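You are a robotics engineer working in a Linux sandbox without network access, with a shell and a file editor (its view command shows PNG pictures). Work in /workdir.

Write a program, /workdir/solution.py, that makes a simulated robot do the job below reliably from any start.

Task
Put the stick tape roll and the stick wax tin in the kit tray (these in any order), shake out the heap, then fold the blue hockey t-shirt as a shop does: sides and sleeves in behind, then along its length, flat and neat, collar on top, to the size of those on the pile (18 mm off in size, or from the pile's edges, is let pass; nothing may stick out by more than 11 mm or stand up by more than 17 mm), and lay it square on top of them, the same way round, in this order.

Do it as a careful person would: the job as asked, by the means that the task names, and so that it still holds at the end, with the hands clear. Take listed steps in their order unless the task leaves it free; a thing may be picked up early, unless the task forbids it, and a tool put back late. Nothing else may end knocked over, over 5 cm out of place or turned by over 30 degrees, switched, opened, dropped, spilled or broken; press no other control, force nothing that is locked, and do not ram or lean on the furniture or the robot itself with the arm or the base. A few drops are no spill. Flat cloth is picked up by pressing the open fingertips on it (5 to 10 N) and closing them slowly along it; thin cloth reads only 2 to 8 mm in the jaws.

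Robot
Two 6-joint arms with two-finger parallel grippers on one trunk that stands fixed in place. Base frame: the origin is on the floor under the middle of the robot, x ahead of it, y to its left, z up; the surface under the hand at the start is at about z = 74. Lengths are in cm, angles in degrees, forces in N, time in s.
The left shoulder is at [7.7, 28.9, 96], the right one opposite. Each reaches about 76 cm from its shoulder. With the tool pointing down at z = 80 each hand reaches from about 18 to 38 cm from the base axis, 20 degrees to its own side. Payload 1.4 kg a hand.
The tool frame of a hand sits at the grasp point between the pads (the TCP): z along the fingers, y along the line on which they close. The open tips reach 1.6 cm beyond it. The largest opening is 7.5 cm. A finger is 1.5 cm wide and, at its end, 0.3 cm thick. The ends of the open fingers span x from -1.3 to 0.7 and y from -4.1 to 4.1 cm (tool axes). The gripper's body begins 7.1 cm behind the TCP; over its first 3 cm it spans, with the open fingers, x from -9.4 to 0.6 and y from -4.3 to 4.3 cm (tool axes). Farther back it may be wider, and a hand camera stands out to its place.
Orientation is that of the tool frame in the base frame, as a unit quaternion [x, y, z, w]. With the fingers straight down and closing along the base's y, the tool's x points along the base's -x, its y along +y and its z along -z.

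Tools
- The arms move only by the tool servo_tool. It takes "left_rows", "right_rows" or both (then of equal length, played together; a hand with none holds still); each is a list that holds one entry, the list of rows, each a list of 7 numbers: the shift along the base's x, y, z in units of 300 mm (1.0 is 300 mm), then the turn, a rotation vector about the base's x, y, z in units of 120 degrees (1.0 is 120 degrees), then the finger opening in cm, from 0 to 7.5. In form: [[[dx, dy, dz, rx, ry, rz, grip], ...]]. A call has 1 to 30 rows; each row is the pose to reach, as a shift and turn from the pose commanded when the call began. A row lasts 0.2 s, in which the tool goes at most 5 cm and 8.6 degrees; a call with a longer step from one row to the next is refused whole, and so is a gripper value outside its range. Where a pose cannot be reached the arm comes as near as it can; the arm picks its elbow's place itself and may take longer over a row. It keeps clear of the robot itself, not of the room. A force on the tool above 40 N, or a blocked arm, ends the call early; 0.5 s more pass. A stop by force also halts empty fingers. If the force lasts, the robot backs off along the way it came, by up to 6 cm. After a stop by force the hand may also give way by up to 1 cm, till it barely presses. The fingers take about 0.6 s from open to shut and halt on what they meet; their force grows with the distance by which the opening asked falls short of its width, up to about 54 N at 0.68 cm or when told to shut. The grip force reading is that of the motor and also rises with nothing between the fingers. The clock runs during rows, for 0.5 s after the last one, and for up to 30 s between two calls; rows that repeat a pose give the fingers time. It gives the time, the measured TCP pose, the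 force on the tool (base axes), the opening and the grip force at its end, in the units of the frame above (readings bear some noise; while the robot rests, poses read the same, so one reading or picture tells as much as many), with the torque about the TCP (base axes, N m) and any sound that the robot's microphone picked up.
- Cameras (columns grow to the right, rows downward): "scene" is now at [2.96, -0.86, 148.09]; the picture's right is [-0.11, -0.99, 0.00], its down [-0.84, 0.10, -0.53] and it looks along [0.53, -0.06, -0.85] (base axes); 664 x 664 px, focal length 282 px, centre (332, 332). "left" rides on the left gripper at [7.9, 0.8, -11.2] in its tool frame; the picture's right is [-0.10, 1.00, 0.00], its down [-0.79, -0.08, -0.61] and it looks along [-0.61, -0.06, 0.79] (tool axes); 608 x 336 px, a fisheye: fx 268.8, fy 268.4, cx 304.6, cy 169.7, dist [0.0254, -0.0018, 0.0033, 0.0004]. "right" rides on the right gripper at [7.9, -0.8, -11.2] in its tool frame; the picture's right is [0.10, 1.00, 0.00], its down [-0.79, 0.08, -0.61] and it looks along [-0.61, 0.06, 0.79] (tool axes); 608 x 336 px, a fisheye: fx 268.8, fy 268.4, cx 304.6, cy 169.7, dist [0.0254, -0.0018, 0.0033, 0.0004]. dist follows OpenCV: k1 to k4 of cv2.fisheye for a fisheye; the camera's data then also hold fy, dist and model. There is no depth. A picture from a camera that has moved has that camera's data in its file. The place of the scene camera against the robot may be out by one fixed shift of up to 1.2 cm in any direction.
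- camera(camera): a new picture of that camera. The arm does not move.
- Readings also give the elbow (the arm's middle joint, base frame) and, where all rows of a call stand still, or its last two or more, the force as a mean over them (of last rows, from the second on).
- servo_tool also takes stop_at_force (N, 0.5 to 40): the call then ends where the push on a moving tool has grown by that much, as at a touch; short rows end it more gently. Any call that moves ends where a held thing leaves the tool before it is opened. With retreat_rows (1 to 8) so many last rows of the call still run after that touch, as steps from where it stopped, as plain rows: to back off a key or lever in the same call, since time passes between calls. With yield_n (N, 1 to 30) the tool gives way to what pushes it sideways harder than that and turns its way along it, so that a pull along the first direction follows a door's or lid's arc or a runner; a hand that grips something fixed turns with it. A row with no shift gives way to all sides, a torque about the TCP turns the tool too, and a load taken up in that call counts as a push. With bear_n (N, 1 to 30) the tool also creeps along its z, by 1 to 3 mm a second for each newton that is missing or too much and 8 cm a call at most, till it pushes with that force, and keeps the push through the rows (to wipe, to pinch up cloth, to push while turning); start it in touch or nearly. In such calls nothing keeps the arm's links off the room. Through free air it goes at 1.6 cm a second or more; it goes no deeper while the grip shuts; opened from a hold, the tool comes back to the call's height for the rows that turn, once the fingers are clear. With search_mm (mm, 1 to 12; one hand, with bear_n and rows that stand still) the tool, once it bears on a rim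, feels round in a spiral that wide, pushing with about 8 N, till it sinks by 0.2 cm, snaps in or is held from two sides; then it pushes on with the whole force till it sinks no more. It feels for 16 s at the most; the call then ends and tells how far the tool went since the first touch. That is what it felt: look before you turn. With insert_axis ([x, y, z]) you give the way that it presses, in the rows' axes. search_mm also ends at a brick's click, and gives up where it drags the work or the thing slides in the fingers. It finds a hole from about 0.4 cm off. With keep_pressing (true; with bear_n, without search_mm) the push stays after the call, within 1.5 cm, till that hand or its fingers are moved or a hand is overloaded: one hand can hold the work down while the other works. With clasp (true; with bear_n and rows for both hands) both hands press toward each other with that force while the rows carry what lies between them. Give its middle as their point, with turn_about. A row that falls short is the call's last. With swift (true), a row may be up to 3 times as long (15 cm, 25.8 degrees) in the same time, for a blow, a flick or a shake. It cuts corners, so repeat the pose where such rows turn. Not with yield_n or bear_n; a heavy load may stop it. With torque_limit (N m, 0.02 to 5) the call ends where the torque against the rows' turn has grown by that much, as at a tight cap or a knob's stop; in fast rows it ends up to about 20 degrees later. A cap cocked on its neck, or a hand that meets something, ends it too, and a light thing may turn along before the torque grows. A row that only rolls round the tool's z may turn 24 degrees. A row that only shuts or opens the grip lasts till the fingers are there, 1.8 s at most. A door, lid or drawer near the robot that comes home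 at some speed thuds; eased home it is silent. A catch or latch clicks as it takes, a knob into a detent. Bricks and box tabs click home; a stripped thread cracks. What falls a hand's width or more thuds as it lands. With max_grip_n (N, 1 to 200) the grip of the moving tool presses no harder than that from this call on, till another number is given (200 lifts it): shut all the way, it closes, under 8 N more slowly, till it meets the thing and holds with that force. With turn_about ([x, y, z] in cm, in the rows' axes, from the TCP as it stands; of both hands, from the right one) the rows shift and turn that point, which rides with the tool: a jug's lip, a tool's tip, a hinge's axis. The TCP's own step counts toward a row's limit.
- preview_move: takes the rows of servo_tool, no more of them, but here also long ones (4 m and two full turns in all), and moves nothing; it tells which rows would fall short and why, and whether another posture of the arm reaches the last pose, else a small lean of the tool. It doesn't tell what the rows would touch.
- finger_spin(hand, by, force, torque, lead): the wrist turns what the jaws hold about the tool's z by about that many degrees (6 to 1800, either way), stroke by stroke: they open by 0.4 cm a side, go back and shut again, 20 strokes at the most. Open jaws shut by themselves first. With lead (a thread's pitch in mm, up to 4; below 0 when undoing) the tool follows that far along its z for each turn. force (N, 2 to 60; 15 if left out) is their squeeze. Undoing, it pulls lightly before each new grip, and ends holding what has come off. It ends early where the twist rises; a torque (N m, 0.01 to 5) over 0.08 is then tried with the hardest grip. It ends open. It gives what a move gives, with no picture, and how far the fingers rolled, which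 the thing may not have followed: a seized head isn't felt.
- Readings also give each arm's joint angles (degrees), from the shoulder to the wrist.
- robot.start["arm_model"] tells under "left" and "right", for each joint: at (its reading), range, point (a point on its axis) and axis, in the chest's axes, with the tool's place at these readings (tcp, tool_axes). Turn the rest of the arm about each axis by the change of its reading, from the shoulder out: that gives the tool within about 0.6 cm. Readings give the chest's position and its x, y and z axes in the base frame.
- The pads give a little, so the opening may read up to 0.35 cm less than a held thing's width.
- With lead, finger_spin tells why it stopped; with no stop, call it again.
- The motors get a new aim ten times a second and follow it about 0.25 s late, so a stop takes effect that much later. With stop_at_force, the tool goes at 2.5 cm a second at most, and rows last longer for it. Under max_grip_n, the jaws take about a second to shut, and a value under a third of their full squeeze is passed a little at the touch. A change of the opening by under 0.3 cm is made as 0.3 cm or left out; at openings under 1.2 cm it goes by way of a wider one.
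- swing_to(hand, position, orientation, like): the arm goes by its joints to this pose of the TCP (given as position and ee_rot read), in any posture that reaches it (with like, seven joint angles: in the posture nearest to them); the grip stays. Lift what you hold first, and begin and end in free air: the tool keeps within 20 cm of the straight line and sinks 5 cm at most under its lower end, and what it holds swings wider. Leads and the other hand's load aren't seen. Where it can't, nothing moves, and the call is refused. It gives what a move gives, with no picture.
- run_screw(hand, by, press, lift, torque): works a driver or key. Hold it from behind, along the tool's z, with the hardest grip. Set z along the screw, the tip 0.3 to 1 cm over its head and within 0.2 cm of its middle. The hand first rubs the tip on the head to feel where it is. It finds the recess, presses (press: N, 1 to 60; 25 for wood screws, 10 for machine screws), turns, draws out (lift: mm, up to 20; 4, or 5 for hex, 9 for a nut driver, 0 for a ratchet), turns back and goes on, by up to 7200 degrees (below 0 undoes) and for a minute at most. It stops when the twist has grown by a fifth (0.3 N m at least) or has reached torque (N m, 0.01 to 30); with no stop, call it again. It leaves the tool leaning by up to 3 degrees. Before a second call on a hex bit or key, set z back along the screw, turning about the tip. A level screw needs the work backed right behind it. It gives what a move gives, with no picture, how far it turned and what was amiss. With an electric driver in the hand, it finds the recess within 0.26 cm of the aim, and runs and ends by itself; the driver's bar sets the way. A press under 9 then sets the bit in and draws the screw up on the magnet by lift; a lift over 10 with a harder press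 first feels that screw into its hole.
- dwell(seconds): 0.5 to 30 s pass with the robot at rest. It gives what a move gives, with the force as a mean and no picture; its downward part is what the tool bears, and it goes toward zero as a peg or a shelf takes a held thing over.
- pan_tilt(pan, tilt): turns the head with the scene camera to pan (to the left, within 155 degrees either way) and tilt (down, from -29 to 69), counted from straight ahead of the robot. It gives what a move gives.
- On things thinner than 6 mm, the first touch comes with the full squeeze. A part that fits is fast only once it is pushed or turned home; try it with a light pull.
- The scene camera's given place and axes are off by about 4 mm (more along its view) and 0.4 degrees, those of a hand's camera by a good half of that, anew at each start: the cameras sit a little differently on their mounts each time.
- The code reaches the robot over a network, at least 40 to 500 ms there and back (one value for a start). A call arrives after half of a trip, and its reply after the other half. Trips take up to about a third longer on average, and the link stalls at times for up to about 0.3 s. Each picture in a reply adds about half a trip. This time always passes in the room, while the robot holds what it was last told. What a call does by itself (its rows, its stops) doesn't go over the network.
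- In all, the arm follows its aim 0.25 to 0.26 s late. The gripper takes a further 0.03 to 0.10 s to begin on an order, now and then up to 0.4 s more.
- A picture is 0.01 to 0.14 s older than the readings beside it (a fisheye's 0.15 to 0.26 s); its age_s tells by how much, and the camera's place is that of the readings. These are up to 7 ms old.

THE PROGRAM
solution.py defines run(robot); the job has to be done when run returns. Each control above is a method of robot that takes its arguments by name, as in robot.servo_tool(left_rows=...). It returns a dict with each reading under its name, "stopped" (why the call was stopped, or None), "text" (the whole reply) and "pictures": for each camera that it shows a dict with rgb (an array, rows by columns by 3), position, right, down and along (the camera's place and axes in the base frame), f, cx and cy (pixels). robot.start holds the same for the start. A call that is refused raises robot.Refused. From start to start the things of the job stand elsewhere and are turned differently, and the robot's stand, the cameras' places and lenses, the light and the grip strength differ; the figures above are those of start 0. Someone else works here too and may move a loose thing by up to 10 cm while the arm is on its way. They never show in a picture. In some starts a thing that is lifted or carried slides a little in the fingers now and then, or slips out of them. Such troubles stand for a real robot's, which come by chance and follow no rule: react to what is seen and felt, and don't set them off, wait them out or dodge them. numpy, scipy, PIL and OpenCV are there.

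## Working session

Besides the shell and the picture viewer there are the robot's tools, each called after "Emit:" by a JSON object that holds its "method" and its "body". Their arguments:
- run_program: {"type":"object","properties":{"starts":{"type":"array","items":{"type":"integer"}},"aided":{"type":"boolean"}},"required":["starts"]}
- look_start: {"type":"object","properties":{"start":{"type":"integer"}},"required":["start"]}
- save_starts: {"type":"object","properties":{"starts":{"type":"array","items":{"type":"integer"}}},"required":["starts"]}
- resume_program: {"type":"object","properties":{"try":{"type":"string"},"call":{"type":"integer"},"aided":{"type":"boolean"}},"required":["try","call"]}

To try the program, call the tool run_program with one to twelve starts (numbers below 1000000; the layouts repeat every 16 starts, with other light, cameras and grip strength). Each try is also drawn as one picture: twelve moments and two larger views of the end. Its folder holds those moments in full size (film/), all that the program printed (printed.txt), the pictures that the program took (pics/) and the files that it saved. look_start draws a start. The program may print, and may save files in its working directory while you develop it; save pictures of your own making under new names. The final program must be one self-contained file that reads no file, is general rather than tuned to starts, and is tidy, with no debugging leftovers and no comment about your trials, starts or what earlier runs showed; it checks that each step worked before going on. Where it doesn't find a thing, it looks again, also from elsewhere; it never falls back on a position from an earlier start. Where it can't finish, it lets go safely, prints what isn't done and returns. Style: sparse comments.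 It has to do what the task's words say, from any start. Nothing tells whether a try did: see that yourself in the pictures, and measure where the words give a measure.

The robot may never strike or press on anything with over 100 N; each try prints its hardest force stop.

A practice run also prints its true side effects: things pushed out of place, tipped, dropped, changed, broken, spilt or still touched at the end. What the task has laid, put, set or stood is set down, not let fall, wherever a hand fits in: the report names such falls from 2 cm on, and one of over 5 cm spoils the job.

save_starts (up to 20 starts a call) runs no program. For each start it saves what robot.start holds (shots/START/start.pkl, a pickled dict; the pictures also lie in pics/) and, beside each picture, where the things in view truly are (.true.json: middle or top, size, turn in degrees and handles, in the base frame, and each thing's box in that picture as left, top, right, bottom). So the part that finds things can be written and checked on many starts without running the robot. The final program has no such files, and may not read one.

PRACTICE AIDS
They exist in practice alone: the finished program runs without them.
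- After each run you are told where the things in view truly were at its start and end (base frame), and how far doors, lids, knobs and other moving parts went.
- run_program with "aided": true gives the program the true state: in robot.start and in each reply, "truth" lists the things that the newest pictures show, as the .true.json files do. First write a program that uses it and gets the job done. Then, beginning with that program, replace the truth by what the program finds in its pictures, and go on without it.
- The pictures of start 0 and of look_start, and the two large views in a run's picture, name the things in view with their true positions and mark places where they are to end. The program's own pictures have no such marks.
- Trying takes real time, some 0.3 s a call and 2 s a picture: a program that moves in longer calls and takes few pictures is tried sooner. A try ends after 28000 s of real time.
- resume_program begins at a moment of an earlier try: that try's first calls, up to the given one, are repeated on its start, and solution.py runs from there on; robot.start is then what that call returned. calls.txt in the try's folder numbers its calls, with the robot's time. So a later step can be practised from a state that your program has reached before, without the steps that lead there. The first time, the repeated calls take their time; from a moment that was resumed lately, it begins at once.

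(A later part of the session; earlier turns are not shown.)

```bash
cd /workdir; cat dev/fold.py; cat dev/tow.py
```

```text
# ---------------------------------------------------------------- where to fold

HALF = np.array([9.3, 9.3])
HELD = np.array([(1.8, 15.2), (37.4, 23.9)])
LENGTH = 48.6
LEFT_AT_HEM, RIGHT_AT_HEM = ('left', 'right'), ('right', 'left')


def strain(hand, points, height=0.0, facing=None):
    """How awkward it is for the fingertips to be at the points."""
    points = np.reshape(points, (-1, 2))
    if facing is not None:
        height -= 0.13 * beyond(abs(wrap(facing - radial(hand, points[0]), 180)), 15)
    far = stretch_to(hand, points)
    over = beyond(far, 58 + height)
    return float((over + 0.5 * over ** 2 + 4 * beyond(22 + 0.4 * np.clip(far - 44, 0, 16), points[:, 0])).sum())


def crowding(boxes, points, room):
    short = [beyond(room, distance_to_box(box, size, points).min()) for box, size in zip(boxes, (TRAY, PILE)) if box]
    return float(sum(3 * s + 1.5 * s ** 2 for s in short))


def hem_hold(A, G, s):
    """The point of the side seam nearest to the hem that lies on the table."""
    return G(1.8 + beyond(A.edge + 0.8, G(1.8, s * 16.1)[0]), s * 16.1)


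def cuff_holds(G, s):
    """Points along the cuff, from the sleeve's tip back."""
    back = np.arange(9.0)
    return G(37.8 - 0.88 * back, s * (25.2 - 0.45 * back))


def side_cost(A, boxes, G, s, hands):
    """For taking up the side s of the t-shirt at G, with one hand at the hem corner and one at the cuff."""
    at_cuff, cuff = min(((strain(hands[1], p, 2.5) + 6 * i, p) for i, p in enumerate(cuff_holds(G, s)[::2])), key=lambda o: o[0])
    hem, camera = hem_hold(A, G, s), cuff - 12 * dirv(radial(hands[1], cuff))
    return (strain(hands[0], hem, np.interp(hem[0], (23, 30, 50), (-8, -5, 0))) + at_cuff
            + 3 * beyond(G.local(hem)[0], 2.3) ** 1.5 + crowding(boxes, np.array([hem, cuff]), 5)
            + crowding(boxes, camera, 4) * (stretch_to(hands[1], cuff) > 57))


def turned_in_cost(G, s, hands):
    return sum(strain(h, G(a, s * (2 * half - b - 1.0)), 5) for h, (a, b), half in zip(hands, HELD, HALF))


def shoulder_pull(A, G):
    """How far the strip at G has to slide toward its hem for both hands to reach its shoulders, and at what cost."""
    def cost(pull):
        return (sum(strain(h, G(46.4 - pull, s * 9.5), -1, G.yaw - s * 32) for h, s in SIDE.items())
                + beyond(A.edge - 13, G(-pull, 0)[0]) ** 1.5 + 0.15 * pull + 2 * (pull > 0))

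    pull = min(range(0, 31, 2), key=cost)
    return pull, cost(pull)


def rolling_place(A, G):
    """How far along its length the strip at G has to move for the last fold, and at what cost."""
    def cost(ahead):
        hands = sum(strain(h, G(ahead + 44, s * 8.3), 12 + 6 * math.sin(math.radians(G.yaw))) + strain(h, G(ahead + 5, s * 8.3), 2)
                    for h, s in SIDE.items())
        return hands + 0.6 * (beyond(A.edge + 0.5, G(ahead, np.array([-10, 10]))[:, 0]) ** 1.5).sum() + 0.03 * ahead

    ahead = min(range(-10, 30, 2), key=cost)
    return ahead, cost(ahead)


def plan_second_side(A, F, boxes):
    """Cost and place for turning in the right side, once it is held, and for the fold after that."""
    def cost(G, drawn_by):
        rim = np.concatenate([G(np.arange(0, 52, 3.0), b) for b in (-10.4, 10.4)])
        return (turned_in_cost(G, -1, LEFT_AT_HEM) + shoulder_pull(A, G)[1] + rolling_place(A, G)[1] + crowding(boxes, rim, 2.5)
                + 0.5 * drawn_by + 5 * (drawn_by > 0))

    return min(((cost(G, d), G) for d in (0, 5, 10) for G in [Frame(F(0, -d), F.yaw)]), key=lambda o: o[0])


def plan_first_side(A, F, tray):
    """Cost, place and hands for drawing the open t-shirt by its left side to where all the folds are within reach."""
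    boxes = (tray, A.pile)

    def cost(q, hands):
        G = Frame(q, q[2])
        rim = np.concatenate([G(np.arange(0, 52, 3.0), b) for b in (-10.4, 10.4)])
        moved = norm(G.o - F.o) + 0.4 * abs(G.yaw - F.yaw)
        return (strain(hands[1], G(37.4, 21.4), 15) + turned_in_cost(G, 1, hands) + side_cost(A, boxes, G, -1, LEFT_AT_HEM)
                + plan_second_side(A, G, boxes)[0] + crowding(boxes, rim, 2.5)
                + 0.1 * moved + 0.25 * abs(G.yaw - F.yaw) + 12 * (moved > 0) + 2 * beyond(G.o[0], F.o[0] + 0.2 * (G.o - F.o)[1]))

    options = []
    for hands in (LEFT_AT_HEM, RIGHT_AT_HEM):
        start = min(((F.o[0], y, yaw) for y in range(-10, 9, 6) for yaw in (-10, 2)), key=lambda q: cost(q, hands))
        for q in (climb(lambda q: -cost(q, hands), start, (2, 3, 4), 3)[0], (*F.o, F.yaw)):
            options.append((cost(q, hands) + side_cost(A, boxes, F, 1, hands), Frame(q, q[2]), hands))
    return min(options, key=lambda o: o[0])


# ---------------------------------------------------------------- folding

def first_in_reach(A, hand, points, yaw, slack):
    return next((p for p in points if all(stance(A, hand, p + [d, 0], yaw, slack)[1] is not None for d in (-0.5, 0.5))), points[-1])


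def take_side(A, F, mask, s, hands):
    """Returns the points of the t-shirt that the hands hold, as (a, distance from the middle line)."""
    H, S = fit_part(mask, F, (4, s * 18)), fit_part(mask, F, (34, s * 24))
    H = F if F(0, s * 18)[0] < A.edge else H
    log('  parts', H(0, s * 18) - F(0, s * 18), H.yaw - F.yaw, S(33, s * 24) - F(33, s * 24), S.yaw - F.yaw)  # DEV
    seam = hem_hold(A, H, s) + np.arange(9)[:, None] * H.u
    corner = first_in_reach(A, hands[0], seam, F.yaw + s * 25, 50)
    at_hem = pinch(A, hands[0], corner, F.yaw + s * 25, 0.2 * F.u - 0.8 * s * F.v, mask, slack=50)
    make_way(A, hands[0], -s * F.v)
    cuff = first_in_reach(A, hands[1], cuff_holds(S, s), S.yaw + s * 10, 40)
    at_cuff = pinch(A, hands[1], cuff, S.yaw + s * 10, -0.4 * S.u - 0.5 * s * S.v, mask)
    return np.array([H.local(at_hem), S.local(at_cuff)]) * [1, s]


def draw_side(A, G, s, hands, held, heights):
    """Draws the t-shirt to G by the held side."""
    ends = {h: G(a, s * (b - 0.22 * z), z) + xyz(A.offset[h], 0) for h, (a, b), z in zip(hands, held, heights)}
    carry(A, {h: ([xyz(0.8 * A.tip(h) + 0.2 * end, end[2]), end], tool(G.yaw)) for h, end in ends.items()}, 2.0)
    facts(A, 'drawn', True)  # DEV


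def turn_in(A, G, s, hands, held, aims):
    """Folds the held side over, the hands' cameras telling how wide the flap is."""
    paths = {}
    for h, (a, b), aim, short in zip(hands, held, aims, (3.4, 2.7)):
        first, crest = A.tip(h), 1.7 + 0.58 * (b - 9.8)
        end = G(a + 0.4, s * (2 * aim - b + short), 2.6 + A.floor[h]) + xyz(A.offset[h], 0)
        arch = [xyz(first + (end - first) * t, max(TABLE + A.floor[h] + crest * k, first[2] * (t < 0.6)))
                for t, k in ((0.1, 0.5), (0.28, 0.9), (0.5, 1), (0.78, 0.72))]
        paths[h] = ([*arch, end], facing_within(h, end, G.yaw - s * 22))
    carry(A, paths, 3.0)
    for look in range(2):
        shifts = {}
        for h, (a, b), aim in zip(hands, held, aims):
            view, tip, z = A.close_up(h), A.felt_tip(h)[:2], 0.6 + A.floor[h]
            flap = middling(cloth_ends(view, tip + np.arange(-5, 4.1)[:, None] * G.u, s * G.v, z, b - 3))
            wide = 0.75 * (look == 0) if flap is None else b - 1.5 - flap - aim
            if h == hands[0]:
                hem = middling(cloth_ends(view, tip - s * np.arange(2.5, 6)[:, None] * G.v, -G.u, z - 0.3, a + 6))
                along = 0.0 if hem is None else np.clip(a + 0.4 - hem, -3, 3)
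            log('  flap', h, 'held', a, b, 'aim', aim, 'flap', flap, 'wide', wide, 'hem', hem, 'tip', A.felt_tip(h), 'floor', A.floor[h], 'pitch', pitch_of(A.cmd[h][1]))  # DEV
            shifts[h] = xyz(along * G.u - s * G.v * np.clip(1.8 * wide, -1.2, 6), 0) + to_height(A, h, 2.0)
        if look and max(map(norm, shifts.values())) < 1.0:
            break
        nudge(A, shifts)
    facts(A, 'held', True)  # DEV
    let_go(A, {h: -2.5 * s * G.v for h in SIDE})
    return G


def fold_first_side(A, view, mask, F):
    cost, G, hands = plan_first_side(A, F, A.tray)
    log('place', G.o, G.yaw, hands, cost, 'without the tray', plan_first_side(A, F, None)[0])  # DEV
    if in_the_way(A.tray) and cost > plan_first_side(A, F, None)[0] + 8 and clear_tray(A):
        return F
    too_far = stretch_to(hands[1], cuff_holds(F, 1)[0]) > 66 and norm(G.o - F.o) > 5
    if too_far and clear_tray(A):
        return F
    held = take_side(A, F, mask, 1, hands)
    if too_far:
        G = Frame((max(A.edge, 24), -6), 0)
        draw_side(A, G, 1, hands, held, (2.0, 2.5))
        let_go(A, {h: 2.5 * G.v for h in SIDE})
        return G
    if norm(G.o - F.o) > 0:
        draw_side(A, G, 1, hands, held, (max(4.0, norm(held[0] - HALF_SHIRT[0]) + 1.5), 11.5))
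    return turn_in(A, G, 1, hands, held, HALF - 0.3)


def fold_line(view, F):
    """How far the cloth goes to the left at the hem and at the sleeves."""
    return [middling(cloth_ends(view, F(a, 0 * a), F.v, 0.8, 32)) for a in (np.arange(1.5, 12), np.arange(28.0, 44))]


def fold_second_side(A, view, mask, F):
    """Makes up for what the first fold is too wide or too narrow."""
    aims = HALF - [0.3, 0] + np.clip(HALF - fold_line(view, F), -2.4, 2.4)
    log('   first', cloth_ends(view, F(np.arange(1.5, 48, 3), np.zeros(16)), F.v, 0.8, 22), aims)  # DEV
    G, held = plan_second_side(A, F, (A.tray, A.pile))[1], take_side(A, F, mask, -1, LEFT_AT_HEM)
    log('place 2', G.o, F.o)  # DEV
    if norm(G.o - F.o) > 0:
        draw_side(A, G, -1, LEFT_AT_HEM, held, (3.0, 5.0))
    return turn_in(A, G, -1, LEFT_AT_HEM, held, aims)


def fold_strip(A, view, mask, F):
    """Slides the strip within reach if it has to, or else folds it along its length."""
    pull = shoulder_pull(A, F)[0]
    log('pull', pull, rolling_place(A, F))  # DEV
    if pull:
        a = next((a for a in range(6 + pull // 3, 44) if F(a - pull, 0)[0] > max(A.edge + 2.5, 24)), 44)
        slide(A, F(a, 0), F(a - pull, 0))
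        return F
    side_view(A, F(34, 0), [90, 80, 70, 60], 18, 1.5, 'strip')  # DEV
    points = GRID[mask]
    for h, s in SIDE.items():
        out = dirv(F.yaw + s * 58)
        corner = points[np.argsort(points @ out)[-6:]].mean(0)
        pinch(A, h, corner - 1.6 * out, F.yaw - s * 32, -0.6 * out, mask, 3.0, 0.9, slack=20)
    return roll_over(A, F)


def roll_over(A, F):
    """Draws the strip into place and rolls its upper half over the lower, low enough to keep the sleeves in."""
    a, b = np.array([F.local(A.felt_tip(h) - xyz(A.offset[h], 0)) for h in SIDE]).T
    span, yaws = abs(b[0] - b[1]) / 2 - 0.2, {h: yaw_of(A.cmd[h][1]) for h in SIDE}

    def over(G, way, face=85):
        return {h: ([G(a, s * span, z + A.floor[h]) + xyz(A.offset[h], 0) for a, z in way],
                    facing_within(h, G(way[-1][0], s * span), yaws[h] + wrap(G.yaw - s * face - yaws[h], 180))) for h, s in SIDE.items()}

    draw = max(rolling_place(A, Frame(F(0, b.mean()), F.yaw))[0], 1)
    H = Frame(F(draw, b.mean()), F.yaw)
    carry(A, over(H, [(a.mean() - draw + 1, 3), (44, 8)], 32), 2.5)
    lower = A.scene().plan('blue', TABLE + 0.6) & drawn(H(np.array([4, 22, 22, 4]), np.array([-18, -18, 18, 18])))
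    facts(A, 'ahead'); log('HEM', 'draw', draw, H.o, H.yaw, 'span', span, area(lower))  # DEV
    if area(lower) > 300:
        seen = oblong(GRID[lower], F.yaw)[0]
        log('HEM', seen.o, seen.yaw)  # DEV
        if abs(seen.yaw - F.yaw) < 14 and abs(H.local(seen.o)[1]) < 6:
            H = Frame(seen(-4, 0), seen.yaw)
    carry(A, over(H, [(35, 7.5), (24, 7.5)]), 3.5)
    carry(A, over(H, [(16, 8), (11, 7.5)]), 3.5)
    for look in range(2):
        to_hem, to_side = {}, {}
        for h, s in SIDE.items():
            view, tip, z = A.close_up(h), A.felt_tip(h)[:2], 0.6 + A.floor[h]
            hem = middling(cloth_ends(view, tip - s * np.arange(0.0, 4)[:, None] * H.v, -H.u, z, 17))
            to_hem[h] = H.local(tip - A.offset[h])[0] if hem is None else hem
            to_side[s] = middling(cloth_ends(view, tip - (to_hem[h] - np.arange(0.7, 3, 0.5))[:, None] * H.u, s * H.v, z, 6))
            log('  sights', h, hem, to_side[s], H.local(tip - A.offset[h]))  # DEV
        sideways = 0.0 if None in to_side.values() else np.clip((to_side[1] - to_side[-1]) / 2, -2.5, 2.5)
        if look: break  # DEV
        ends = {h: A.tip(h) + xyz(H.u * (7.0 - to_hem[h]) + H.v * sideways, 0) for h in SIDE}
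        carry(A, {h: ([end, end + to_height(A, h, OPT.get('low', 2.5))], A.cmd[h][1]) for h, end in ends.items()}, 1.5)
    facts(A, 'down', True)  # DEV
    let_go(A, {h: -6.0 * H.u - 1.5 * s * H.v for h, s in SIDE.items()})
    return Frame(H(24, 0), H.yaw + 180)


def smooth_collar(A, view, mask, F):
    """Strokes the collar's end forward where it has curled back over the print."""
    start, end = F(8, 0), F(24, 0)
    options = {h: stance(A, h, [start, F(21, 0)], F.yaw, 30) for h in SIDE}
    hand = min(options, key=lambda h: options[h][0])
    touch(A, hand, start, options[hand][1], 7.0, force=3)
    A.move(hand, A.cmd[hand][0] + 4.5 * UP, n=3)
    low, stroke = A.tip(hand) + to_height(A, hand, 2.0), xyz(end - start, 0)
    A.glide({hand: ([low, low + stroke, low + stroke + 5 * UP], A.cmd[hand][1])}, 2.0)
    return F


# ---------------------------------------------------------------- onto the pile

STACKED = object()
GYRATION = 77.0


def towing_path(A, start, goal, trail):
    """The hand's places and headings that take the point trailing it from start to goal, each (point, heading)."""
    t = np.linspace(0, 1, 41)
    distance = norm(goal[0] - start[0])

    def roll(q):
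        headings = np.interp(t, np.linspace(0, 1, 9), [start[1], *q[1:], goal[1]])
        steps = dirv((headings[1:] + headings[:-1]) / 2) * q[0] / 40
        points = start[0] + np.r_[[[0, 0]], np.cumsum(steps, 0)]
        return points + trail * dirv(headings), headings, points

    def residuals(q):
        hand, headings, points = roll(q)
        late = 1 + 2 * np.clip(1.5 - (1 - t[1:]) * distance / 16, 0, 1)
        return np.r_[6 * (points[-1] - goal[0]), 2 * beyond(stretch_to('right', hand), 70), 0.15 * (q[0] - distance),
                     0.06 * late * np.diff(headings), beyond(min(A.edge + 8, start[0][0]), points[:, 0])]

    bearing = goal[1] + wrap(heading(goal[0] - start[0]) - goal[1])
    guess = np.interp(np.arange(1, 8), (0, 3, 5, 8), (start[1], bearing, bearing, goal[1]))
    bounds = ([0, *(guess - 30 - 2 * distance)], [1.6 * distance + 5, *(guess + 30 + 2 * distance)])
    return roll(least_squares(residuals, [distance, *guess], bounds=bounds).x)


def drape(A, points):
    return PILE_TOP * np.clip(1.15 - distance_to_box(A.pile, PILE, points) / 8, 0, 1)


def take_fold(A, view, F, held):
    """Pinches all layers at the point held of the packet's fold."""
    mask = view.cloth(1.2 + float(drape(A, F(*held))))
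    pinch(A, 'right', F(*held), F.yaw + 90, -0.3 * dirv(F.yaw + heading(held)), mask, 4.6, 1.2, 0.3, slack=20)


def measure_packet(A, view, mask, F):
    A.park('right', angle=85)
    view = A.scene()
    A.pile = find_pile(view) or A.pile
    mask = view.cloth(1.2)
    F, length, sides = oblong(GRID[mask], F.yaw)
    A.packet = (Frame(F(length / 2, 0), F.yaw), np.array([length, np.median(np.diff(sides))]))
    facts(A, 'packet'); log('PACKET', F.o, F.yaw, A.packet[1], 'print', print_area(view, mask, 2.0), 'pile', A.pile.o, A.pile.yaw, '\n', sides.T)  # DEV
    return stack(A, view, mask, A.packet[0])


def stack(A, view, mask, F):
    """Tows the folded t-shirt by a corner at its fold, so that it swings round and comes to lie on the pile."""
    pile, size = A.pile, A.packet[1]
    goal = Frame(pile(-0.4, 0), pile.yaw + 1.6)
    held = (1.7, 3.0) - size / 2
    reach, slant = norm(held), heading(held)
    trail = reach + GYRATION / reach

    def trailing(P, lead=0.0):
        return P(*held) - trail * dirv(P.yaw + slant - lead), P.yaw + slant - lead

    def cost(back):
        P = Frame(F(-back, 0), F.yaw)
        hand, headings, _ = towing_path(A, trailing(P), trailing(goal, 3.5), trail)
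        swept = [box_corners(Frame(p - reach * dirv(a), a - slant), size, [0]) for p, a in zip(hand[:20], headings)]
        hit = beyond(2.0, distance_to_box(A.tray, TRAY, np.concatenate(swept)).min()) if A.tray else 0
        return strain('right', P(*held), 0, P.yaw + slant) + 6 * hit + 0.2 * back + 6 * (back > 0) + crowding((A.tray, pile), P(*held), 8)

    back = min((0, *range(6, 40, 4)), key=cost) if abs(wrap(F.yaw - 180)) < 40 else 0
    log('back', back, [round(cost(b)) for b in (0, *range(6, 40, 4))])  # DEV
    if back:
        A.packet = None
        slide(A, F(-2, 0), F(-2 - back, 0))
        return F
    take_fold(A, view, F, held)
    twist = wrap(yaw_of(A.cmd['right'][1]) - F.yaw - slant)

    def ground(points):
        return np.maximum(drape(A, points), A.felt_tip('right')[2] - TABLE - 1.2 - 0.4 * norm(points - F(*held)))

    for stop in (32, 15, 7, 0):
        hand, headings, points = towing_path(A, trailing(F), trailing(goal, 3.5), trail)
        left = np.linspace(1, 0, len(points)) * norm(np.diff(points, axis=0)).sum()
        n = max(int((left >= stop).sum()), 2)
        hand += A.tip('right')[:2] - hand[0]
        hand = base_of('right') + (hand - base_of('right')) * np.minimum(1, 71 / stretch_to('right', hand))[:, None]
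        lift = np.clip(np.maximum((14 - distance_to_box(pile, PILE, hand)) / 9, (stretch_to('right', hand) - 56) / 10), 0, 1)
        z = TABLE + A.floor['right'] + 1.8 + lift * np.interp(left, (3, 14), (PILE_TOP, 5.5))
        way = through(np.c_[hand, z, headings / 20][:n], 3.0)
        A.play({'right': [(*tip_pose('right', p[:3], facing_within('right', p, 20 * p[3] + twist), 3), 0) for p in way]})
        check_hold(A, ['right'])
        F = guess = Frame(points[n - 1] + (trail - reach) * dirv(headings[n - 1]), headings[n - 1] - slant)
        seen, cover = fit_packet(A.scene(), guess, size, ground)
        F = seen if cover > 0.6 and abs(seen.yaw - guess.yaw) < 35 else guess
        A.packet = (F, size)
        facts(A, 'tow'); state(A, 'right', 'tow'); log('TOW', stop, 'guess', goal.local(guess.o), guess.yaw - goal.yaw, 'seen', goal.local(F.o), F.yaw - goal.yaw, 'cover', cover)  # DEV
    for _ in range(2):
        along, across = Frame(F.o, F.yaw + slant).local(goal.o)
        share = (trail - reach) / trail
        swing = (across * share + math.radians(goal.yaw - F.yaw) * trail * 0.35) / (share ** 2 + 0.35)
        shift = Frame((0, 0), F.yaw + slant)(np.clip(along, 0, 3.0), 0.8 * swing)
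        if norm(shift) < 0.6 or cover < 0.6:
            break
        nudge(A, {'right': xyz(shift * min(1, 4 / norm(shift)), 0)})
        F, cover = fit_packet(A.scene(), F, size, ground)
        log('TRIM', shift, 'seen', goal.local(F.o), F.yaw - goal.yaw, 'cover', cover)  # DEV
    let_go(A, {'right': (0, 0)}, 3.5)
    A.park('right', angle=85)
    return F


def corner_errors(F, goal, size):
    """For each corner of the packet at F, the way to its place at goal, in F's axes."""
    corners = np.array([(1, 1), (1, -1), (-1, -1), (-1, 1)]) * size / 2
    return corners, F.local(goal(*corners.T)) - corners


def best_tug(A, F, size):
    """Where to pinch the fold and how to move that point, and the error that would be left."""
    corners, errors = corner_errors(F, Frame(A.pile.o, A.pile.yaw + 1.6), size)
    options = [(9.0, None, None)]
    for b in np.linspace(-1, 1, 7) * (size[1] / 2 - 3.0):
        held = np.array([1.7 - size[0] / 2, b])
        if stance(A, 'right', F(*held), F.yaw + 90, 20)[1] is None:
            continue

        def moves(points, pull):
            return pull + (held[0] * pull[1] - held[1] * pull[0]) / GYRATION * points[..., ::-1] * [-1, 1]

        fit = least_squares(lambda f: np.r_[(moves(corners, f) - errors).ravel(), 6 * beyond(-f @ unit(held), 0)], [0.0, 0.0])
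        options.append((float(np.abs(moves(corners, fit.x) - errors).max()), held, moves(held, fit.x)))
    return min(options, key=lambda o: o[0])


def square_up(A, view, mask, F):
    """Tugs at the fold of the t-shirt on the pile where that brings its edges nearer to the pile's."""
    size = A.packet[1]
    error = np.abs(corner_errors(F, Frame(A.pile.o, A.pile.yaw + 1.6), size)[1]).max()
    left, held, move = best_tug(A, F, size)
    facts(A, 'end'); log('END', A.pile.local(F.o), F.yaw - A.pile.yaw - 1.6, 'error', error, 'tug', left, held, move)  # DEV
    if error < OPT.get('square', 1.3) or left > error - 0.5:
        r = radial('right', A.pile.o); side_view(A, A.pile.o, [r], 19, 4.0, 'pile'); side_view(A, A.pile.o, [r - 70, r - 60, r - 50, r - 40], 19, 4.0, 'pile2')  # DEV
        return STACKED
    take_fold(A, view, F, held)
    move = Frame((0, 0), F.yaw)(*(move + 0.5 * unit(held)))
    raised = A.tip('right') + to_height(A, 'right', PILE_TOP + 1.5)
    carry(A, {'right': ([raised, raised + xyz(move, 0)], A.cmd['right'][1])}, 1.2)
    facts(A, 'tug', True)  # DEV
    let_go(A, {'right': (0, 0)}, 3.5)
    A.park('right', angle=85)
    return F
```

```bash
cd /workdir; cat dev/vis.py
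```

```text
# ---------------------------------------------------------------- seeing

RES = 0.25
BOX = (8.0, 100.0, -110.0, 60.0)
GRID = np.stack(np.broadcast_arrays(np.arange(BOX[1], BOX[0], -RES)[:, None], np.arange(BOX[3], BOX[2], -RES)[None, :]), -1)
RING = dirv(np.arange(0, 360, 15))
FINGER = ((1.7, (-1.4, 0.6), (-0.25, 0.5)), (-4.5, (-5.5, 0.7), (-0.3, 2.2)), (-7.1, (-7.0, 0.7), (-0.3, 2.2)))


def to_cell(p):
    p = np.asarray(p, float)
    return np.stack([(BOX[3] - p[..., 1]) / RES, (BOX[1] - p[..., 0]) / RES], -1)


def to_base(c):
    c = np.asarray(c, float)
    return np.stack([BOX[1] - c[..., 1] * RES, BOX[3] - c[..., 0] * RES], -1)


def sample(img, uv, border=0):
    uv = np.asarray(uv, np.float32)
    flat = uv.reshape(-1, uv.shape[-2], 2)
    out = cv2.remap(img.astype(np.float32), flat[..., 0].copy(), flat[..., 1].copy(), cv2.INTER_LINEAR, borderValue=border)
    return out.reshape(uv.shape[:-1] + img.shape[2:])


def disc(r):
    return cv2.getStructuringElement(cv2.MORPH_ELLIPSE, (2 * r + 1, 2 * r + 1))


def grown(mask, r):
    return (cv2.dilate if r > 0 else cv2.erode)(mask.astype(np.uint8), disc(abs(r))) > 0


def closed(mask, r):
    return grown(grown(mask, r), -r)


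def opened(mask, r):
    return grown(grown(mask, -r), r)


def blobs(mask):
    n, labels, stats, _ = cv2.connectedComponentsWithStats(mask.astype(np.uint8))
    return [labels == i for i in sorted(range(1, n), key=lambda i: -stats[i, 4])[:12]]


def contours(mask):
    return cv2.findContours(mask.astype(np.uint8), cv2.RETR_EXTERNAL, cv2.CHAIN_APPROX_NONE)[0]


def filled(mask):
    return cv2.drawContours(np.zeros(mask.shape, np.uint8), contours(mask), -1, 1, -1) > 0


def area(mask):
    return float(mask.sum()) * RES ** 2


def outside_by(mask):
    """Distance of each cell from the mask's outline in cm, below 0 within it."""
    far = [cv2.distanceTransform(m.astype(np.uint8), cv2.DIST_L2, 5) for m in (~mask, mask)]
    return (far[0] - far[1] + mask - 0.5) * RES


class View:
    """A picture, its colours taken relative to the table's and sorted into the things of the job."""

    def __init__(self, pic, arms=None, fingers=None, white=None):
        self.pic = pic
        img = cv2.GaussianBlur(pic['rgb'].astype(np.float32), (0, 0), 0.7)
        hidden = self.behind_fingers(*fingers) if fingers else self.behind_arms(arms or {})
        top = sample(img * ~hidden[..., None], self.pixel(xyz(GRID[60:280:4, ::4], TABLE))).reshape(-1, 3)
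        pale = top[(top.min(1) > 0.62 * top.max(1)) & (top.max(1) > 70)]
        if len(pale) > 60:
            white = np.median(pale[pale.sum(1) >= np.percentile(pale.sum(1), 40)], axis=0)
        self.white = np.full(3, 180.0) if white is None else white
        self.colour = img / self.white.astype(np.float32)
        r, g, b = np.moveaxis(self.colour, -1, 0)
        hi, lo = self.colour.max(-1), self.colour.min(-1)
        self.masks = {
            'blue': (b > 1.5 * r + 0.02) & (b > 1.27 * g),
            'teal': (g > 1.08 * r + 0.06) & (b < 1.2 * g) & (b > 0.7 * g) & ~hidden,
            'yellow': (b < 0.55 * g) & (g > 0.62 * r) & (r > 0.45),
            'red': (r > 1.7 * g + 0.03) & (r > 1.7 * b),
            'dark': (hi < 0.45) & (b < 1.35 * r + 0.02) & (r < 1.7 * g + 0.03) & ~hidden,
            'pale': (lo > 0.55) & (lo > 0.78 * hi) & ~hidden,
            'seen': ~hidden}
        if fingers:
            self.masks['seen'] &= ~grown(opened(self.masks['dark'], 6), 4)

    def pixel(self, P):
        pic = self.pic
        x, y, z = ((np.asarray(P, float) - pic['position']) @ pic[axis] for axis in ('right', 'down', 'along'))
        scale = 1 / np.maximum(z, 1.0)
        if pic.get('model') == 'fisheye':
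            r = np.maximum(np.hypot(x, y), 1e-9)
            t = np.arctan2(r, z)
            scale = t * (1 + sum(k * t ** (2 * i + 2) for i, k in enumerate(pic['dist']))) / r
        return np.stack([pic['cx'] + pic['f'] * x * scale, pic['cy'] + pic.get('fy', pic['f']) * y * scale], -1) - 0.5

    def covered(self, corners):
        out = np.zeros(self.pic['rgb'].shape[:2], np.uint8)
        return cv2.fillConvexPoly(out, cv2.convexHull(np.round(self.pixel(corners)).astype(np.int32)), 1) > 0

    def behind_arms(self, arms):
        out = np.zeros(self.pic['rgb'].shape[:2], bool)
        for hand, pose in arms.items():
            balls = []
            for centre, r in zip(skeleton(hand, *pose), np.minimum(GIRTH, 5.0) + 1.0):
                across = unit(np.cross(centre - self.pic['position'], self.pic['down']))
                balls.append(centre + r * RING @ [across, unit(np.cross(centre - self.pic['position'], across))])
            for i, j in ((0, 1), (1, 4), (10, 4), (4, 5), (5, 6), (6, 8), (6, 9)):
                out |= self.covered(np.concatenate([balls[i], balls[j]]))
        return out

    def behind_fingers(self, p, R, opening):
        body = [(x, y, z) for x, z in ((-9.4, -6.8), (0.8, -6.8), (0.8, -12.0)) for y in np.linspace(-5, 5, 7)]
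        out = self.covered(p + np.array(body) @ R.T)
        for s in (-1, 1):
            finger = [(x, s * (opening / 2 + t), z) for z, xs, ts in FINGER for x in xs for t in ts]
            out |= self.covered(p + np.array(finger) @ R.T)
        v, u = np.indices(out.shape)
        return out | (np.hypot(u - self.pic['cx'], v - self.pic['cy']) > 1.08 * self.pic['f'])

    def plan(self, name, z=TABLE):
        """A mask seen from above, for things at the height z."""
        return sample(self.masks[name], self.pixel(xyz(GRID, z))) > 0.5

    def cloth(self, height=0.6):
        parts = blobs(opened(self.plan('blue', TABLE + height), 1))
        if not parts or area(parts[0]) < 30:
            raise Trouble('the blue t-shirt is not in view')
        return filled(parts[0])

    def fit_solid(self, inside, shape, start, spread, outside=None):
        """Moves a convex solid, shape(parameters) -> corners, till its silhouette covers the inside pixels best."""
        gain = inside.astype(np.float32) - (self.masks['pale'] & ~inside if outside is None else outside)

        def silhouette(q):
            return cv2.convexHull(self.pixel(shape(q)).astype(np.float32))[:, 0]

        def score(q):
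            hull = silhouette(q)
            lo = np.clip(np.floor(hull.min(0)).astype(int) - 1, 0, gain.shape[::-1])
            hi = np.clip(np.ceil(hull.max(0)).astype(int) + 2, 0, gain.shape[::-1])
            if min(hi - lo) < 2:
                return -1e9
            m = np.zeros((hi - lo)[::-1] * 3, np.uint8)
            cv2.fillConvexPoly(m, np.round(((hull - lo) * 3 + 1) * 16).astype(np.int32), 255, shift=4)
            m = cv2.resize(m, None, fx=1 / 3, fy=1 / 3, interpolation=cv2.INTER_AREA)
            return float((m * gain[lo[1]:hi[1], lo[0]:hi[0]]).sum()) / 255

        q, best = climb(score, start, spread)
        return q, best / max(cv2.contourArea(silhouette(q)), 1.0)


ROUND = {'tape roll': ('dark', 5.7), 'wax tin': ('teal', 5.0)}
ROUND_TOP = TABLE + 2.5
TRAY = (18.0, 13.0)
PILE = (23.4, 20.4)
PILE_TOP = 4.1


def box_corners(F, size, heights):
    return np.array([F(a * size[0] / 2, b * size[1] / 2, h) for a in (-1, 1) for b in (-1, 1) for h in heights])


def distance_to_box(F, size, p):
    d = np.abs(F.local(p)) - np.array(size) / 2
    return norm(np.maximum(d, 0)) + np.minimum(d.max(-1), 0)


def find_round(view, name, where):
    colour, size = ROUND[name]
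    heights = (ROUND_TOP - 0.8 if colour == 'teal' else TABLE, ROUND_TOP)
    mask = view.plan(colour, ROUND_TOP - 0.6) & where

    def solid(q, extra=0.0):
        return np.concatenate([xyz(q + RING * (size / 2 + extra), z) for z in heights])

    found = []
    for m in blobs(opened(filled(closed(mask, 4)), 2)):
        if 0.3 < area(m) / (math.pi * size ** 2 / 4) < 4:
            inside = filled(closed(view.masks[colour] & view.covered(solid(GRID[m].mean(0), 3.0)), 3))
            q, cover = view.fit_solid(inside, solid, GRID[m].mean(0), (0.5, 0.5))
            around = inside[view.covered(solid(q, 2.0)) & ~view.covered(solid(q, 0.8))]
            found.append((cover - around.sum() / max(len(around), 1), tuple(q)))
    if found and max(found)[0] > 0.45:
        return np.array(max(found)[1])
    return find_rim(view, where, size / 2) if colour == 'teal' else None


def find_rim(view, where, radius):
    """A tin that lies on its lid shows only an arc of the lid's colour."""
    for part in blobs(view.plan('teal', TABLE + 0.5) & where)[:1]:
        arc = GRID[part]
        start = arc.mean(0) + 0.85 * radius * unit(arc.mean(0) - view.pic['position'][:2])
        q, score = climb(lambda q: -np.abs(norm(arc - q) - radius).mean() - 0.03 * norm(q - start) ** 2, start, (0.5, 0.5))
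        if score > -0.45 and area(part) > 0.8:
            return q


def find_tray(view, where, near=None):
    mask = view.plan('yellow', TABLE + 2) & where
    if near is not None:
        mask &= norm(GRID - near.o) < 24
    parts = [m for m in blobs(mask) if area(m) > 4]
    if sum(map(area, parts)) < 50:
        return None
    c = np.concatenate([GRID[m] for m in parts if norm(GRID[m].mean(0) - GRID[parts[0]].mean(0)) < 16]).mean(0)
    starts = [(*c, a) for a in range(0, 180, 30)] if near is None else [(*near.o, near.yaw), (*c, near.yaw)]
    fits = [view.fit_solid(view.masks['yellow'], lambda q: box_corners(Frame(q, q[2]), TRAY, (0, 3.5)), s, (1.5, 1.5, 8))
            for s in starts]
    q = max(fits, key=lambda f: f[1])[0]
    return Frame(q, q[2])


def find_pile(view):
    """The middle of the top t-shirt, heading toward its collar: the print is widest at that end."""
    parts = blobs(opened(view.plan('red', TABLE + PILE_TOP), 2))
    if not parts or area(filled(parts[0])) < 300:
        return None
    top = filled(parts[0])
    corners = cv2.boxPoints(cv2.minAreaRect(GRID[top].astype(np.float32)))
    axes = [Frame(GRID[top].mean(0), heading(corners[1] - corners[0]) + k) for k in (0, 90, 180, 270)]
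    motif = GRID[grown(top, -6) & ~view.plan('red', TABLE + PILE_TOP)]
    if len(motif) < 50:
        return None

    def widening(F):
        a, b = F.local(motif).T
        return np.corrcoef(a, np.abs(b - b.mean()))[0, 1] + a.mean() / 5

    F = max(axes, key=widening)
    inside = filled(view.masks['red'] & view.covered(box_corners(F, (30, 30), (0, PILE_TOP))))
    q, _ = view.fit_solid(inside, lambda q: box_corners(Frame(q, q[2]), PILE, (PILE_TOP - 1.5, PILE_TOP - 0.4)),
                          (*F.o, F.yaw), (0.6, 0.6, 3))
    return Frame(q, wrap(q[2]))


def find_table(view):
    """x just within the table's front edge, and y of its left end."""
    top, x, y = view.plan('pale') | view.plan('blue'), GRID[:, 0, 0], GRID[0, :, 1]
    edge = x[np.argmax((top[:, np.abs(y + 7) < 20].mean(1) < 0.3) & (x < 40))] + 1.0
    return float(edge), float(y[np.argmax(top[(x > edge + 2) & (x < 80)].mean(0) > 0.4)])


HALF_SHIRT = np.array([(0, 18.25), (29.3, 18.2), (28, 21.8), (38.6, 27.4), (45.2, 14.8), (49.7, 5.7)])
SHIRT = np.concatenate([HALF_SHIRT, [(48.4, 0)], HALF_SHIRT[::-1] * [1, -1]])
MIDDLE = 24.8


def drawn(polygon):
    cells = np.round(to_cell(polygon) * 16).astype(np.int32)
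    return cv2.fillPoly(np.zeros(GRID.shape[:2], np.uint8), [cells], 1, shift=4) > 0


def outline_fit(mask, rim, starts, seen=True, stay=0.0):
    """Lays the points rim, given in a frame, on the mask's outline. Returns that frame and their mean distance."""
    field, middle = np.where(seen, outside_by(mask), 0.4), rim.mean(0)
    starts = [np.array([*F(*middle), F.yaw]) for F in starts]

    def misfit(q):
        return np.abs(sample(field, to_cell(Frame(q, q[2])(*(rim - middle).T)), 9)).mean()

    first = min(starts, key=misfit)
    q, _ = climb(lambda q: -misfit(q) - stay * norm((q - first) * [1, 1, 0.2]) ** 2, first, (1, 1, 4))
    return Frame(Frame(q, q[2])(*-middle), q[2]), float(misfit(q))


def fit_shirt(mask, folded=0, near=None, seen=True):
    """The frame at the middle of the hem, heading toward the collar, and the misfit.

    folded names the side that is turned in: 1 for the left, -1 for the right."""
    rim, centre = through([*SHIRT, SHIRT[0]], 1.0), GRID[mask].mean(0)
    yaws = range(-180, 180, 10) if near is None else near + np.arange(-20, 21, 5)
    return outline_fit(mask, rim[folded * rim[:, 1] < 7], [Frame(Frame(centre, a)(-MIDDLE, 4 * folded), a) for a in yaws], seen)


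def fit_part(mask, F, near):
    """The t-shirt's frame as the stretch of its outline round the point near has it."""
    rim = through([*SHIRT, SHIRT[0]], 0.7)
    return outline_fit(mask, rim[norm(rim - near) < 10], [F], stay=0.01)[0]


def fit_yoke(mask, guess, s, seen=True):
    """The t-shirt's frame as the outline from one shoulder to the far cuff on the side s has it, and the misfit."""
    rim = through([*SHIRT, SHIRT[0]], 0.7)
    rim = rim[(rim[:, 0] > 34) & (s * rim[:, 1] > -15)]
    starts = [Frame(Frame(guess(44 + a, b), guess.yaw + turn)(-44, 0), guess.yaw + turn)
              for a in range(-6, 7, 2) for b in range(-6, 7, 2) for turn in range(-18, 19, 6)]
    return outline_fit(mask, rim, starts, seen)


def fit_body(mask, guess, seen):
    """The t-shirt's frame as its outline has it without the sleeves."""
    rim = through([*SHIRT, SHIRT[0]], 1.0)
    return outline_fit(mask, rim[(rim[:, 0] < 24) | (rim[:, 0] > 47)], [guess], seen)


def sleeve_end(mask, F, s):
    """The point of the sleeve on the side s that is farthest out, and by how much it clears the body."""
    a, b = F.local(GRID[mask]).T
    out = np.argsort(np.where((a > 27) & (a < 45), s * b + 0.15 * a, -99))[-6:]
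    return GRID[mask][out].mean(0), float(np.mean(s * b[out]) - np.max(s * b[np.abs(a - 18) < 4], initial=0))


def collar_rise(mask, F):
    """How far the collar stands out beyond the shoulders: next to nothing if the yoke is tucked under."""
    a, b = F.local(GRID[mask]).T
    return float(np.mean([np.max(a[np.abs(b - 6 * s) < 2.5], initial=0) - np.max(a[np.abs(b - 14 * s) < 0.5], initial=0) for s in (1, -1)]))


def corners_of(mask):
    """Where the outline juts out, the sharpest first."""
    rim = max(contours(mask), key=len)[:, 0]
    share = cv2.GaussianBlur(mask.astype(np.float32), (0, 0), 1.8 / RES)[rim[:, 1], rim[:, 0]]
    rim, found = to_base(rim), []
    for i in np.argsort(share):
        if share[i] < 0.44 and share[i] <= share[norm(rim - rim[i]) < 2].min() and all(norm(rim[i] - p) > 3 for p in found):
            found.append(rim[i])
    return found


def inward_at(mask, p):
    return unit(GRID[mask & (norm(GRID - p) < 5)].mean(0) - p)


def print_area(view, mask, height=0.6):
    return area(grown(mask, -3) & ~view.plan('blue', TABLE + height) & view.plan('seen', TABLE + height))


def oblong(points, yaw):
    """The frame at the middle of the near end, the length, and the two sides' offsets at nine stations."""
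    for _ in range(3):
        F = Frame(points.mean(0), yaw)
        a, b = F.local(points).T
        lo, hi = np.percentile(a, [1, 99])
        stations = lo + (hi - lo) * np.linspace(0.1, 0.9, 9)
        sides = np.array([np.percentile(b[np.argsort(np.abs(a - t))[:300]], [0, 100]) for t in stations])
        slope, mid = np.polyfit(stations, sides.mean(1), 1)
        yaw += math.degrees(math.atan(slope))
    lanes = mid + np.linspace(-0.4, 0.4, 9) * np.median(np.diff(sides))
    lo, hi = np.median([np.percentile(a[np.argsort(np.abs(b - t))[:400]], [0, 100]) for t in lanes], 0)
    return Frame(F(lo, mid), yaw), hi - lo, sides - mid


def cloth_ends(view, starts, way, height, far):
    """How far the cloth goes from each start along the direction way; nan where its outline is not in view."""
    out = np.arange(-4, far, 0.1)
    uv = view.pixel(xyz(starts[:, None] + out[:, None] * way, TABLE + height))
    blue, seen = (sample(view.masks[name], uv) > 0.5 for name in ('blue', 'seen'))
    ends = len(out) - np.argmax(blue[:, ::-1], 1)
    return np.array([out[i] if 5 < i < len(out) - 6 and row[i - 3:i + 6].all() else np.nan for i, row in zip(ends, seen)])


def middling(values, least=2):
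    values = values[~np.isnan(values)]
    return float(np.median(values)) if len(values) >= least else None


def fit_packet(view, guess, size, ground):
    """The middle of the folded t-shirt, which lies over the heights ground(points)."""
    rim = through(np.array([(1, 1), (1, -1), (-1, -1), (-1, 1), (1, 1)]) * np.array(size) / 2, 3.0)

    def solid(q):
        points = Frame(q, q[2])(*rim.T)
        return np.concatenate([xyz(points, TABLE + ground(points) + h) for h in (0.7, 2.4)])

    blue = (opened(view.masks['blue'], 1) & grown(view.covered(solid((*guess.o, guess.yaw))), 20)).astype(np.uint8)
    if not blue.any():
        return guess, 0.0
    hull = cv2.fillConvexPoly(blue, cv2.convexHull(cv2.findNonZero(blue)), 1) > 0
    inside = hull & ~view.masks['red'] | filled(view.masks['blue'])
    outside = ~inside & (view.masks['seen'] | view.masks['red'])
    q, cover = max((view.fit_solid(inside, solid, (*guess.o, guess.yaw + d), (1.5, 1.5, 5), outside) for d in (-12, 0, 12)),
                   key=lambda f: f[1])
    return Frame(q, q[2]), cover


def shift_of_outline(view, mask, at, guess, height):
    """How far the hand's camera sees the cloth's outline near at from where the mask has it, and the misfit."""
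    blue = view.plan('blue', TABLE + height)
    rim = GRID[blue & ~grown(blue, -1) & grown(view.plan('seen', TABLE + height), -2) & grown(opened(~blue, 3), 2)]
    rim = rim[norm(rim - at - guess) < 13]
    if len(rim) < 20:
        return guess, 9.0
    field, weight = outside_by(mask), np.exp(-norm(rim - at - guess) ** 2 / 60)

    def misfit(q):
        moved = Frame(at, q[2])(*((rim - at - q[:2]) * (1 + q[3])).T)
        return float(np.minimum(np.abs(sample(field, to_cell(moved), 9) + RES / 2), 1.5) @ weight / weight.sum())

    def score(q):
        return -misfit(q) - 0.01 * norm(q[:2] - guess) ** 2 - 0.003 * q[2] ** 2 - 10 * q[3] ** 2

    q, _ = max((climb(score, (*(guess + d), 0, 0), (0.5, 0.5, 2, 0.03), 4) for d in (0, *RING[::4] * 1.6)), key=lambda f: f[1])
    return q[:2], misfit(q)


def find_seam(view, F, s, height):
    """How far along the top of the shoulder on the side s, toward the neck, its dark seam is from where F has it."""
    edge = Frame(F(45.2, s * 14.8), F.yaw + 180 + s * 27)
    along, depth = np.arange(-6.0, 6.0, 0.06), np.arange(1.0, 4.6, 0.2)[:, None]
    found = [(0.07, None)]
    for slant in np.arange(0, 0.6, 0.06):
        uv = view.pixel(edge(depth + 0 * along, s * (along - slant * depth - 0.03 * depth ** 2), height))
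        shade = np.where(sample(view.masks['blue'] & view.masks['seen'], uv) > 0.9, np.log(sample(view.colour[..., 2], uv) + 0.01), np.nan)
        dip = np.median(np.nan_to_num(np.minimum(shade[:, :-14], shade[:, 14:]) - shade[:, 7:-7]), 0)
        found.append((dip.max(), along[7 + dip.argmax()]))
    return max(found, key=lambda f: f[0])[1]


CORNERS = SHIRT[[0, 3, -4, -1]]


def fit_halves(mask, seen, left, right):
    """Explains the outline of the t-shirt that lies doubled along the line between two hands.

    Returns the misfit, the two held points of the t-shirt, and for each of its corners the place and how far it lies clear."""
    line, rim, field = Frame(left, heading(right - left)), through([*SHIRT, SHIRT[0]], 1.5), outside_by(mask)
    span = norm(right - left)
    outline = to_base(max(contours(mask), key=len)[::6, 0])
    outline = outline[(line.local(outline)[:, 1] > 5) & (sample(grown(seen, -4), to_cell(outline)) > 0.5)]

    def laid(points, held, slack):
        t, h = Frame(held[0], heading(held[1] - held[0])).local(points).T
        length = norm(held[1] - held[0])
        return line(t + (span - length) / 2 + slack[2], np.maximum(np.abs(h) - np.where(h > 0, *slack[:2]), 0)), h

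    def misfit(held, slack):
        points = laid(rim, held, slack)[0]
        stray = np.clip(sample(field, to_cell(points)), 0, 6) * (sample(seen, to_cell(points)) > 0.5)
        return float(2 * stray.mean() + np.minimum(norm(outline[:, None] - points).min(1), 6).mean())

    def refined(held, slack):
        def cost(q):
            return (misfit(q[:4].reshape(2, 2), q[4:]) + 0.02 * norm(q[:4] - held.ravel()) ** 2
                    + 0.01 * norm(q[4:] - [5, 5, 0]) ** 2)

        q, score = climb(lambda q: -cost(q), [*held.ravel(), *slack], [1] * 7, 2)
        return -score, q[:4].reshape(2, 2), q[4:]

    if len(outline) < 12:
        return 9.0, None, []
    pairs = [np.array([p, q]) for p in rim[rim[:, 1] >= 0] for q in rim if 0 < norm(p - q) - span < 7]
    tried = sorted(((held, (lost, lost, 0)) for held in pairs for lost in (3.5, 7)), key=lambda o: misfit(*o))
    cost, held, slack = min((refined(*o) for o in tried[:12]), key=lambda f: f[0], default=(9.0, None, None))
    if held is None:
        return cost, None, []
    points, sides = laid(rim, held, slack)
    corners = []
    for p, h in zip(*laid(CORNERS, held, slack)):
        other = filled(drawn(points[sides * h < 0])) if (sides * h < 0).sum() > 2 else np.zeros_like(mask)
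        corners.append((p, min(float(sample(outside_by(other), to_cell(p[None]))[0]), line.local(p)[1] - 3)))
    return cost, held, corners
```

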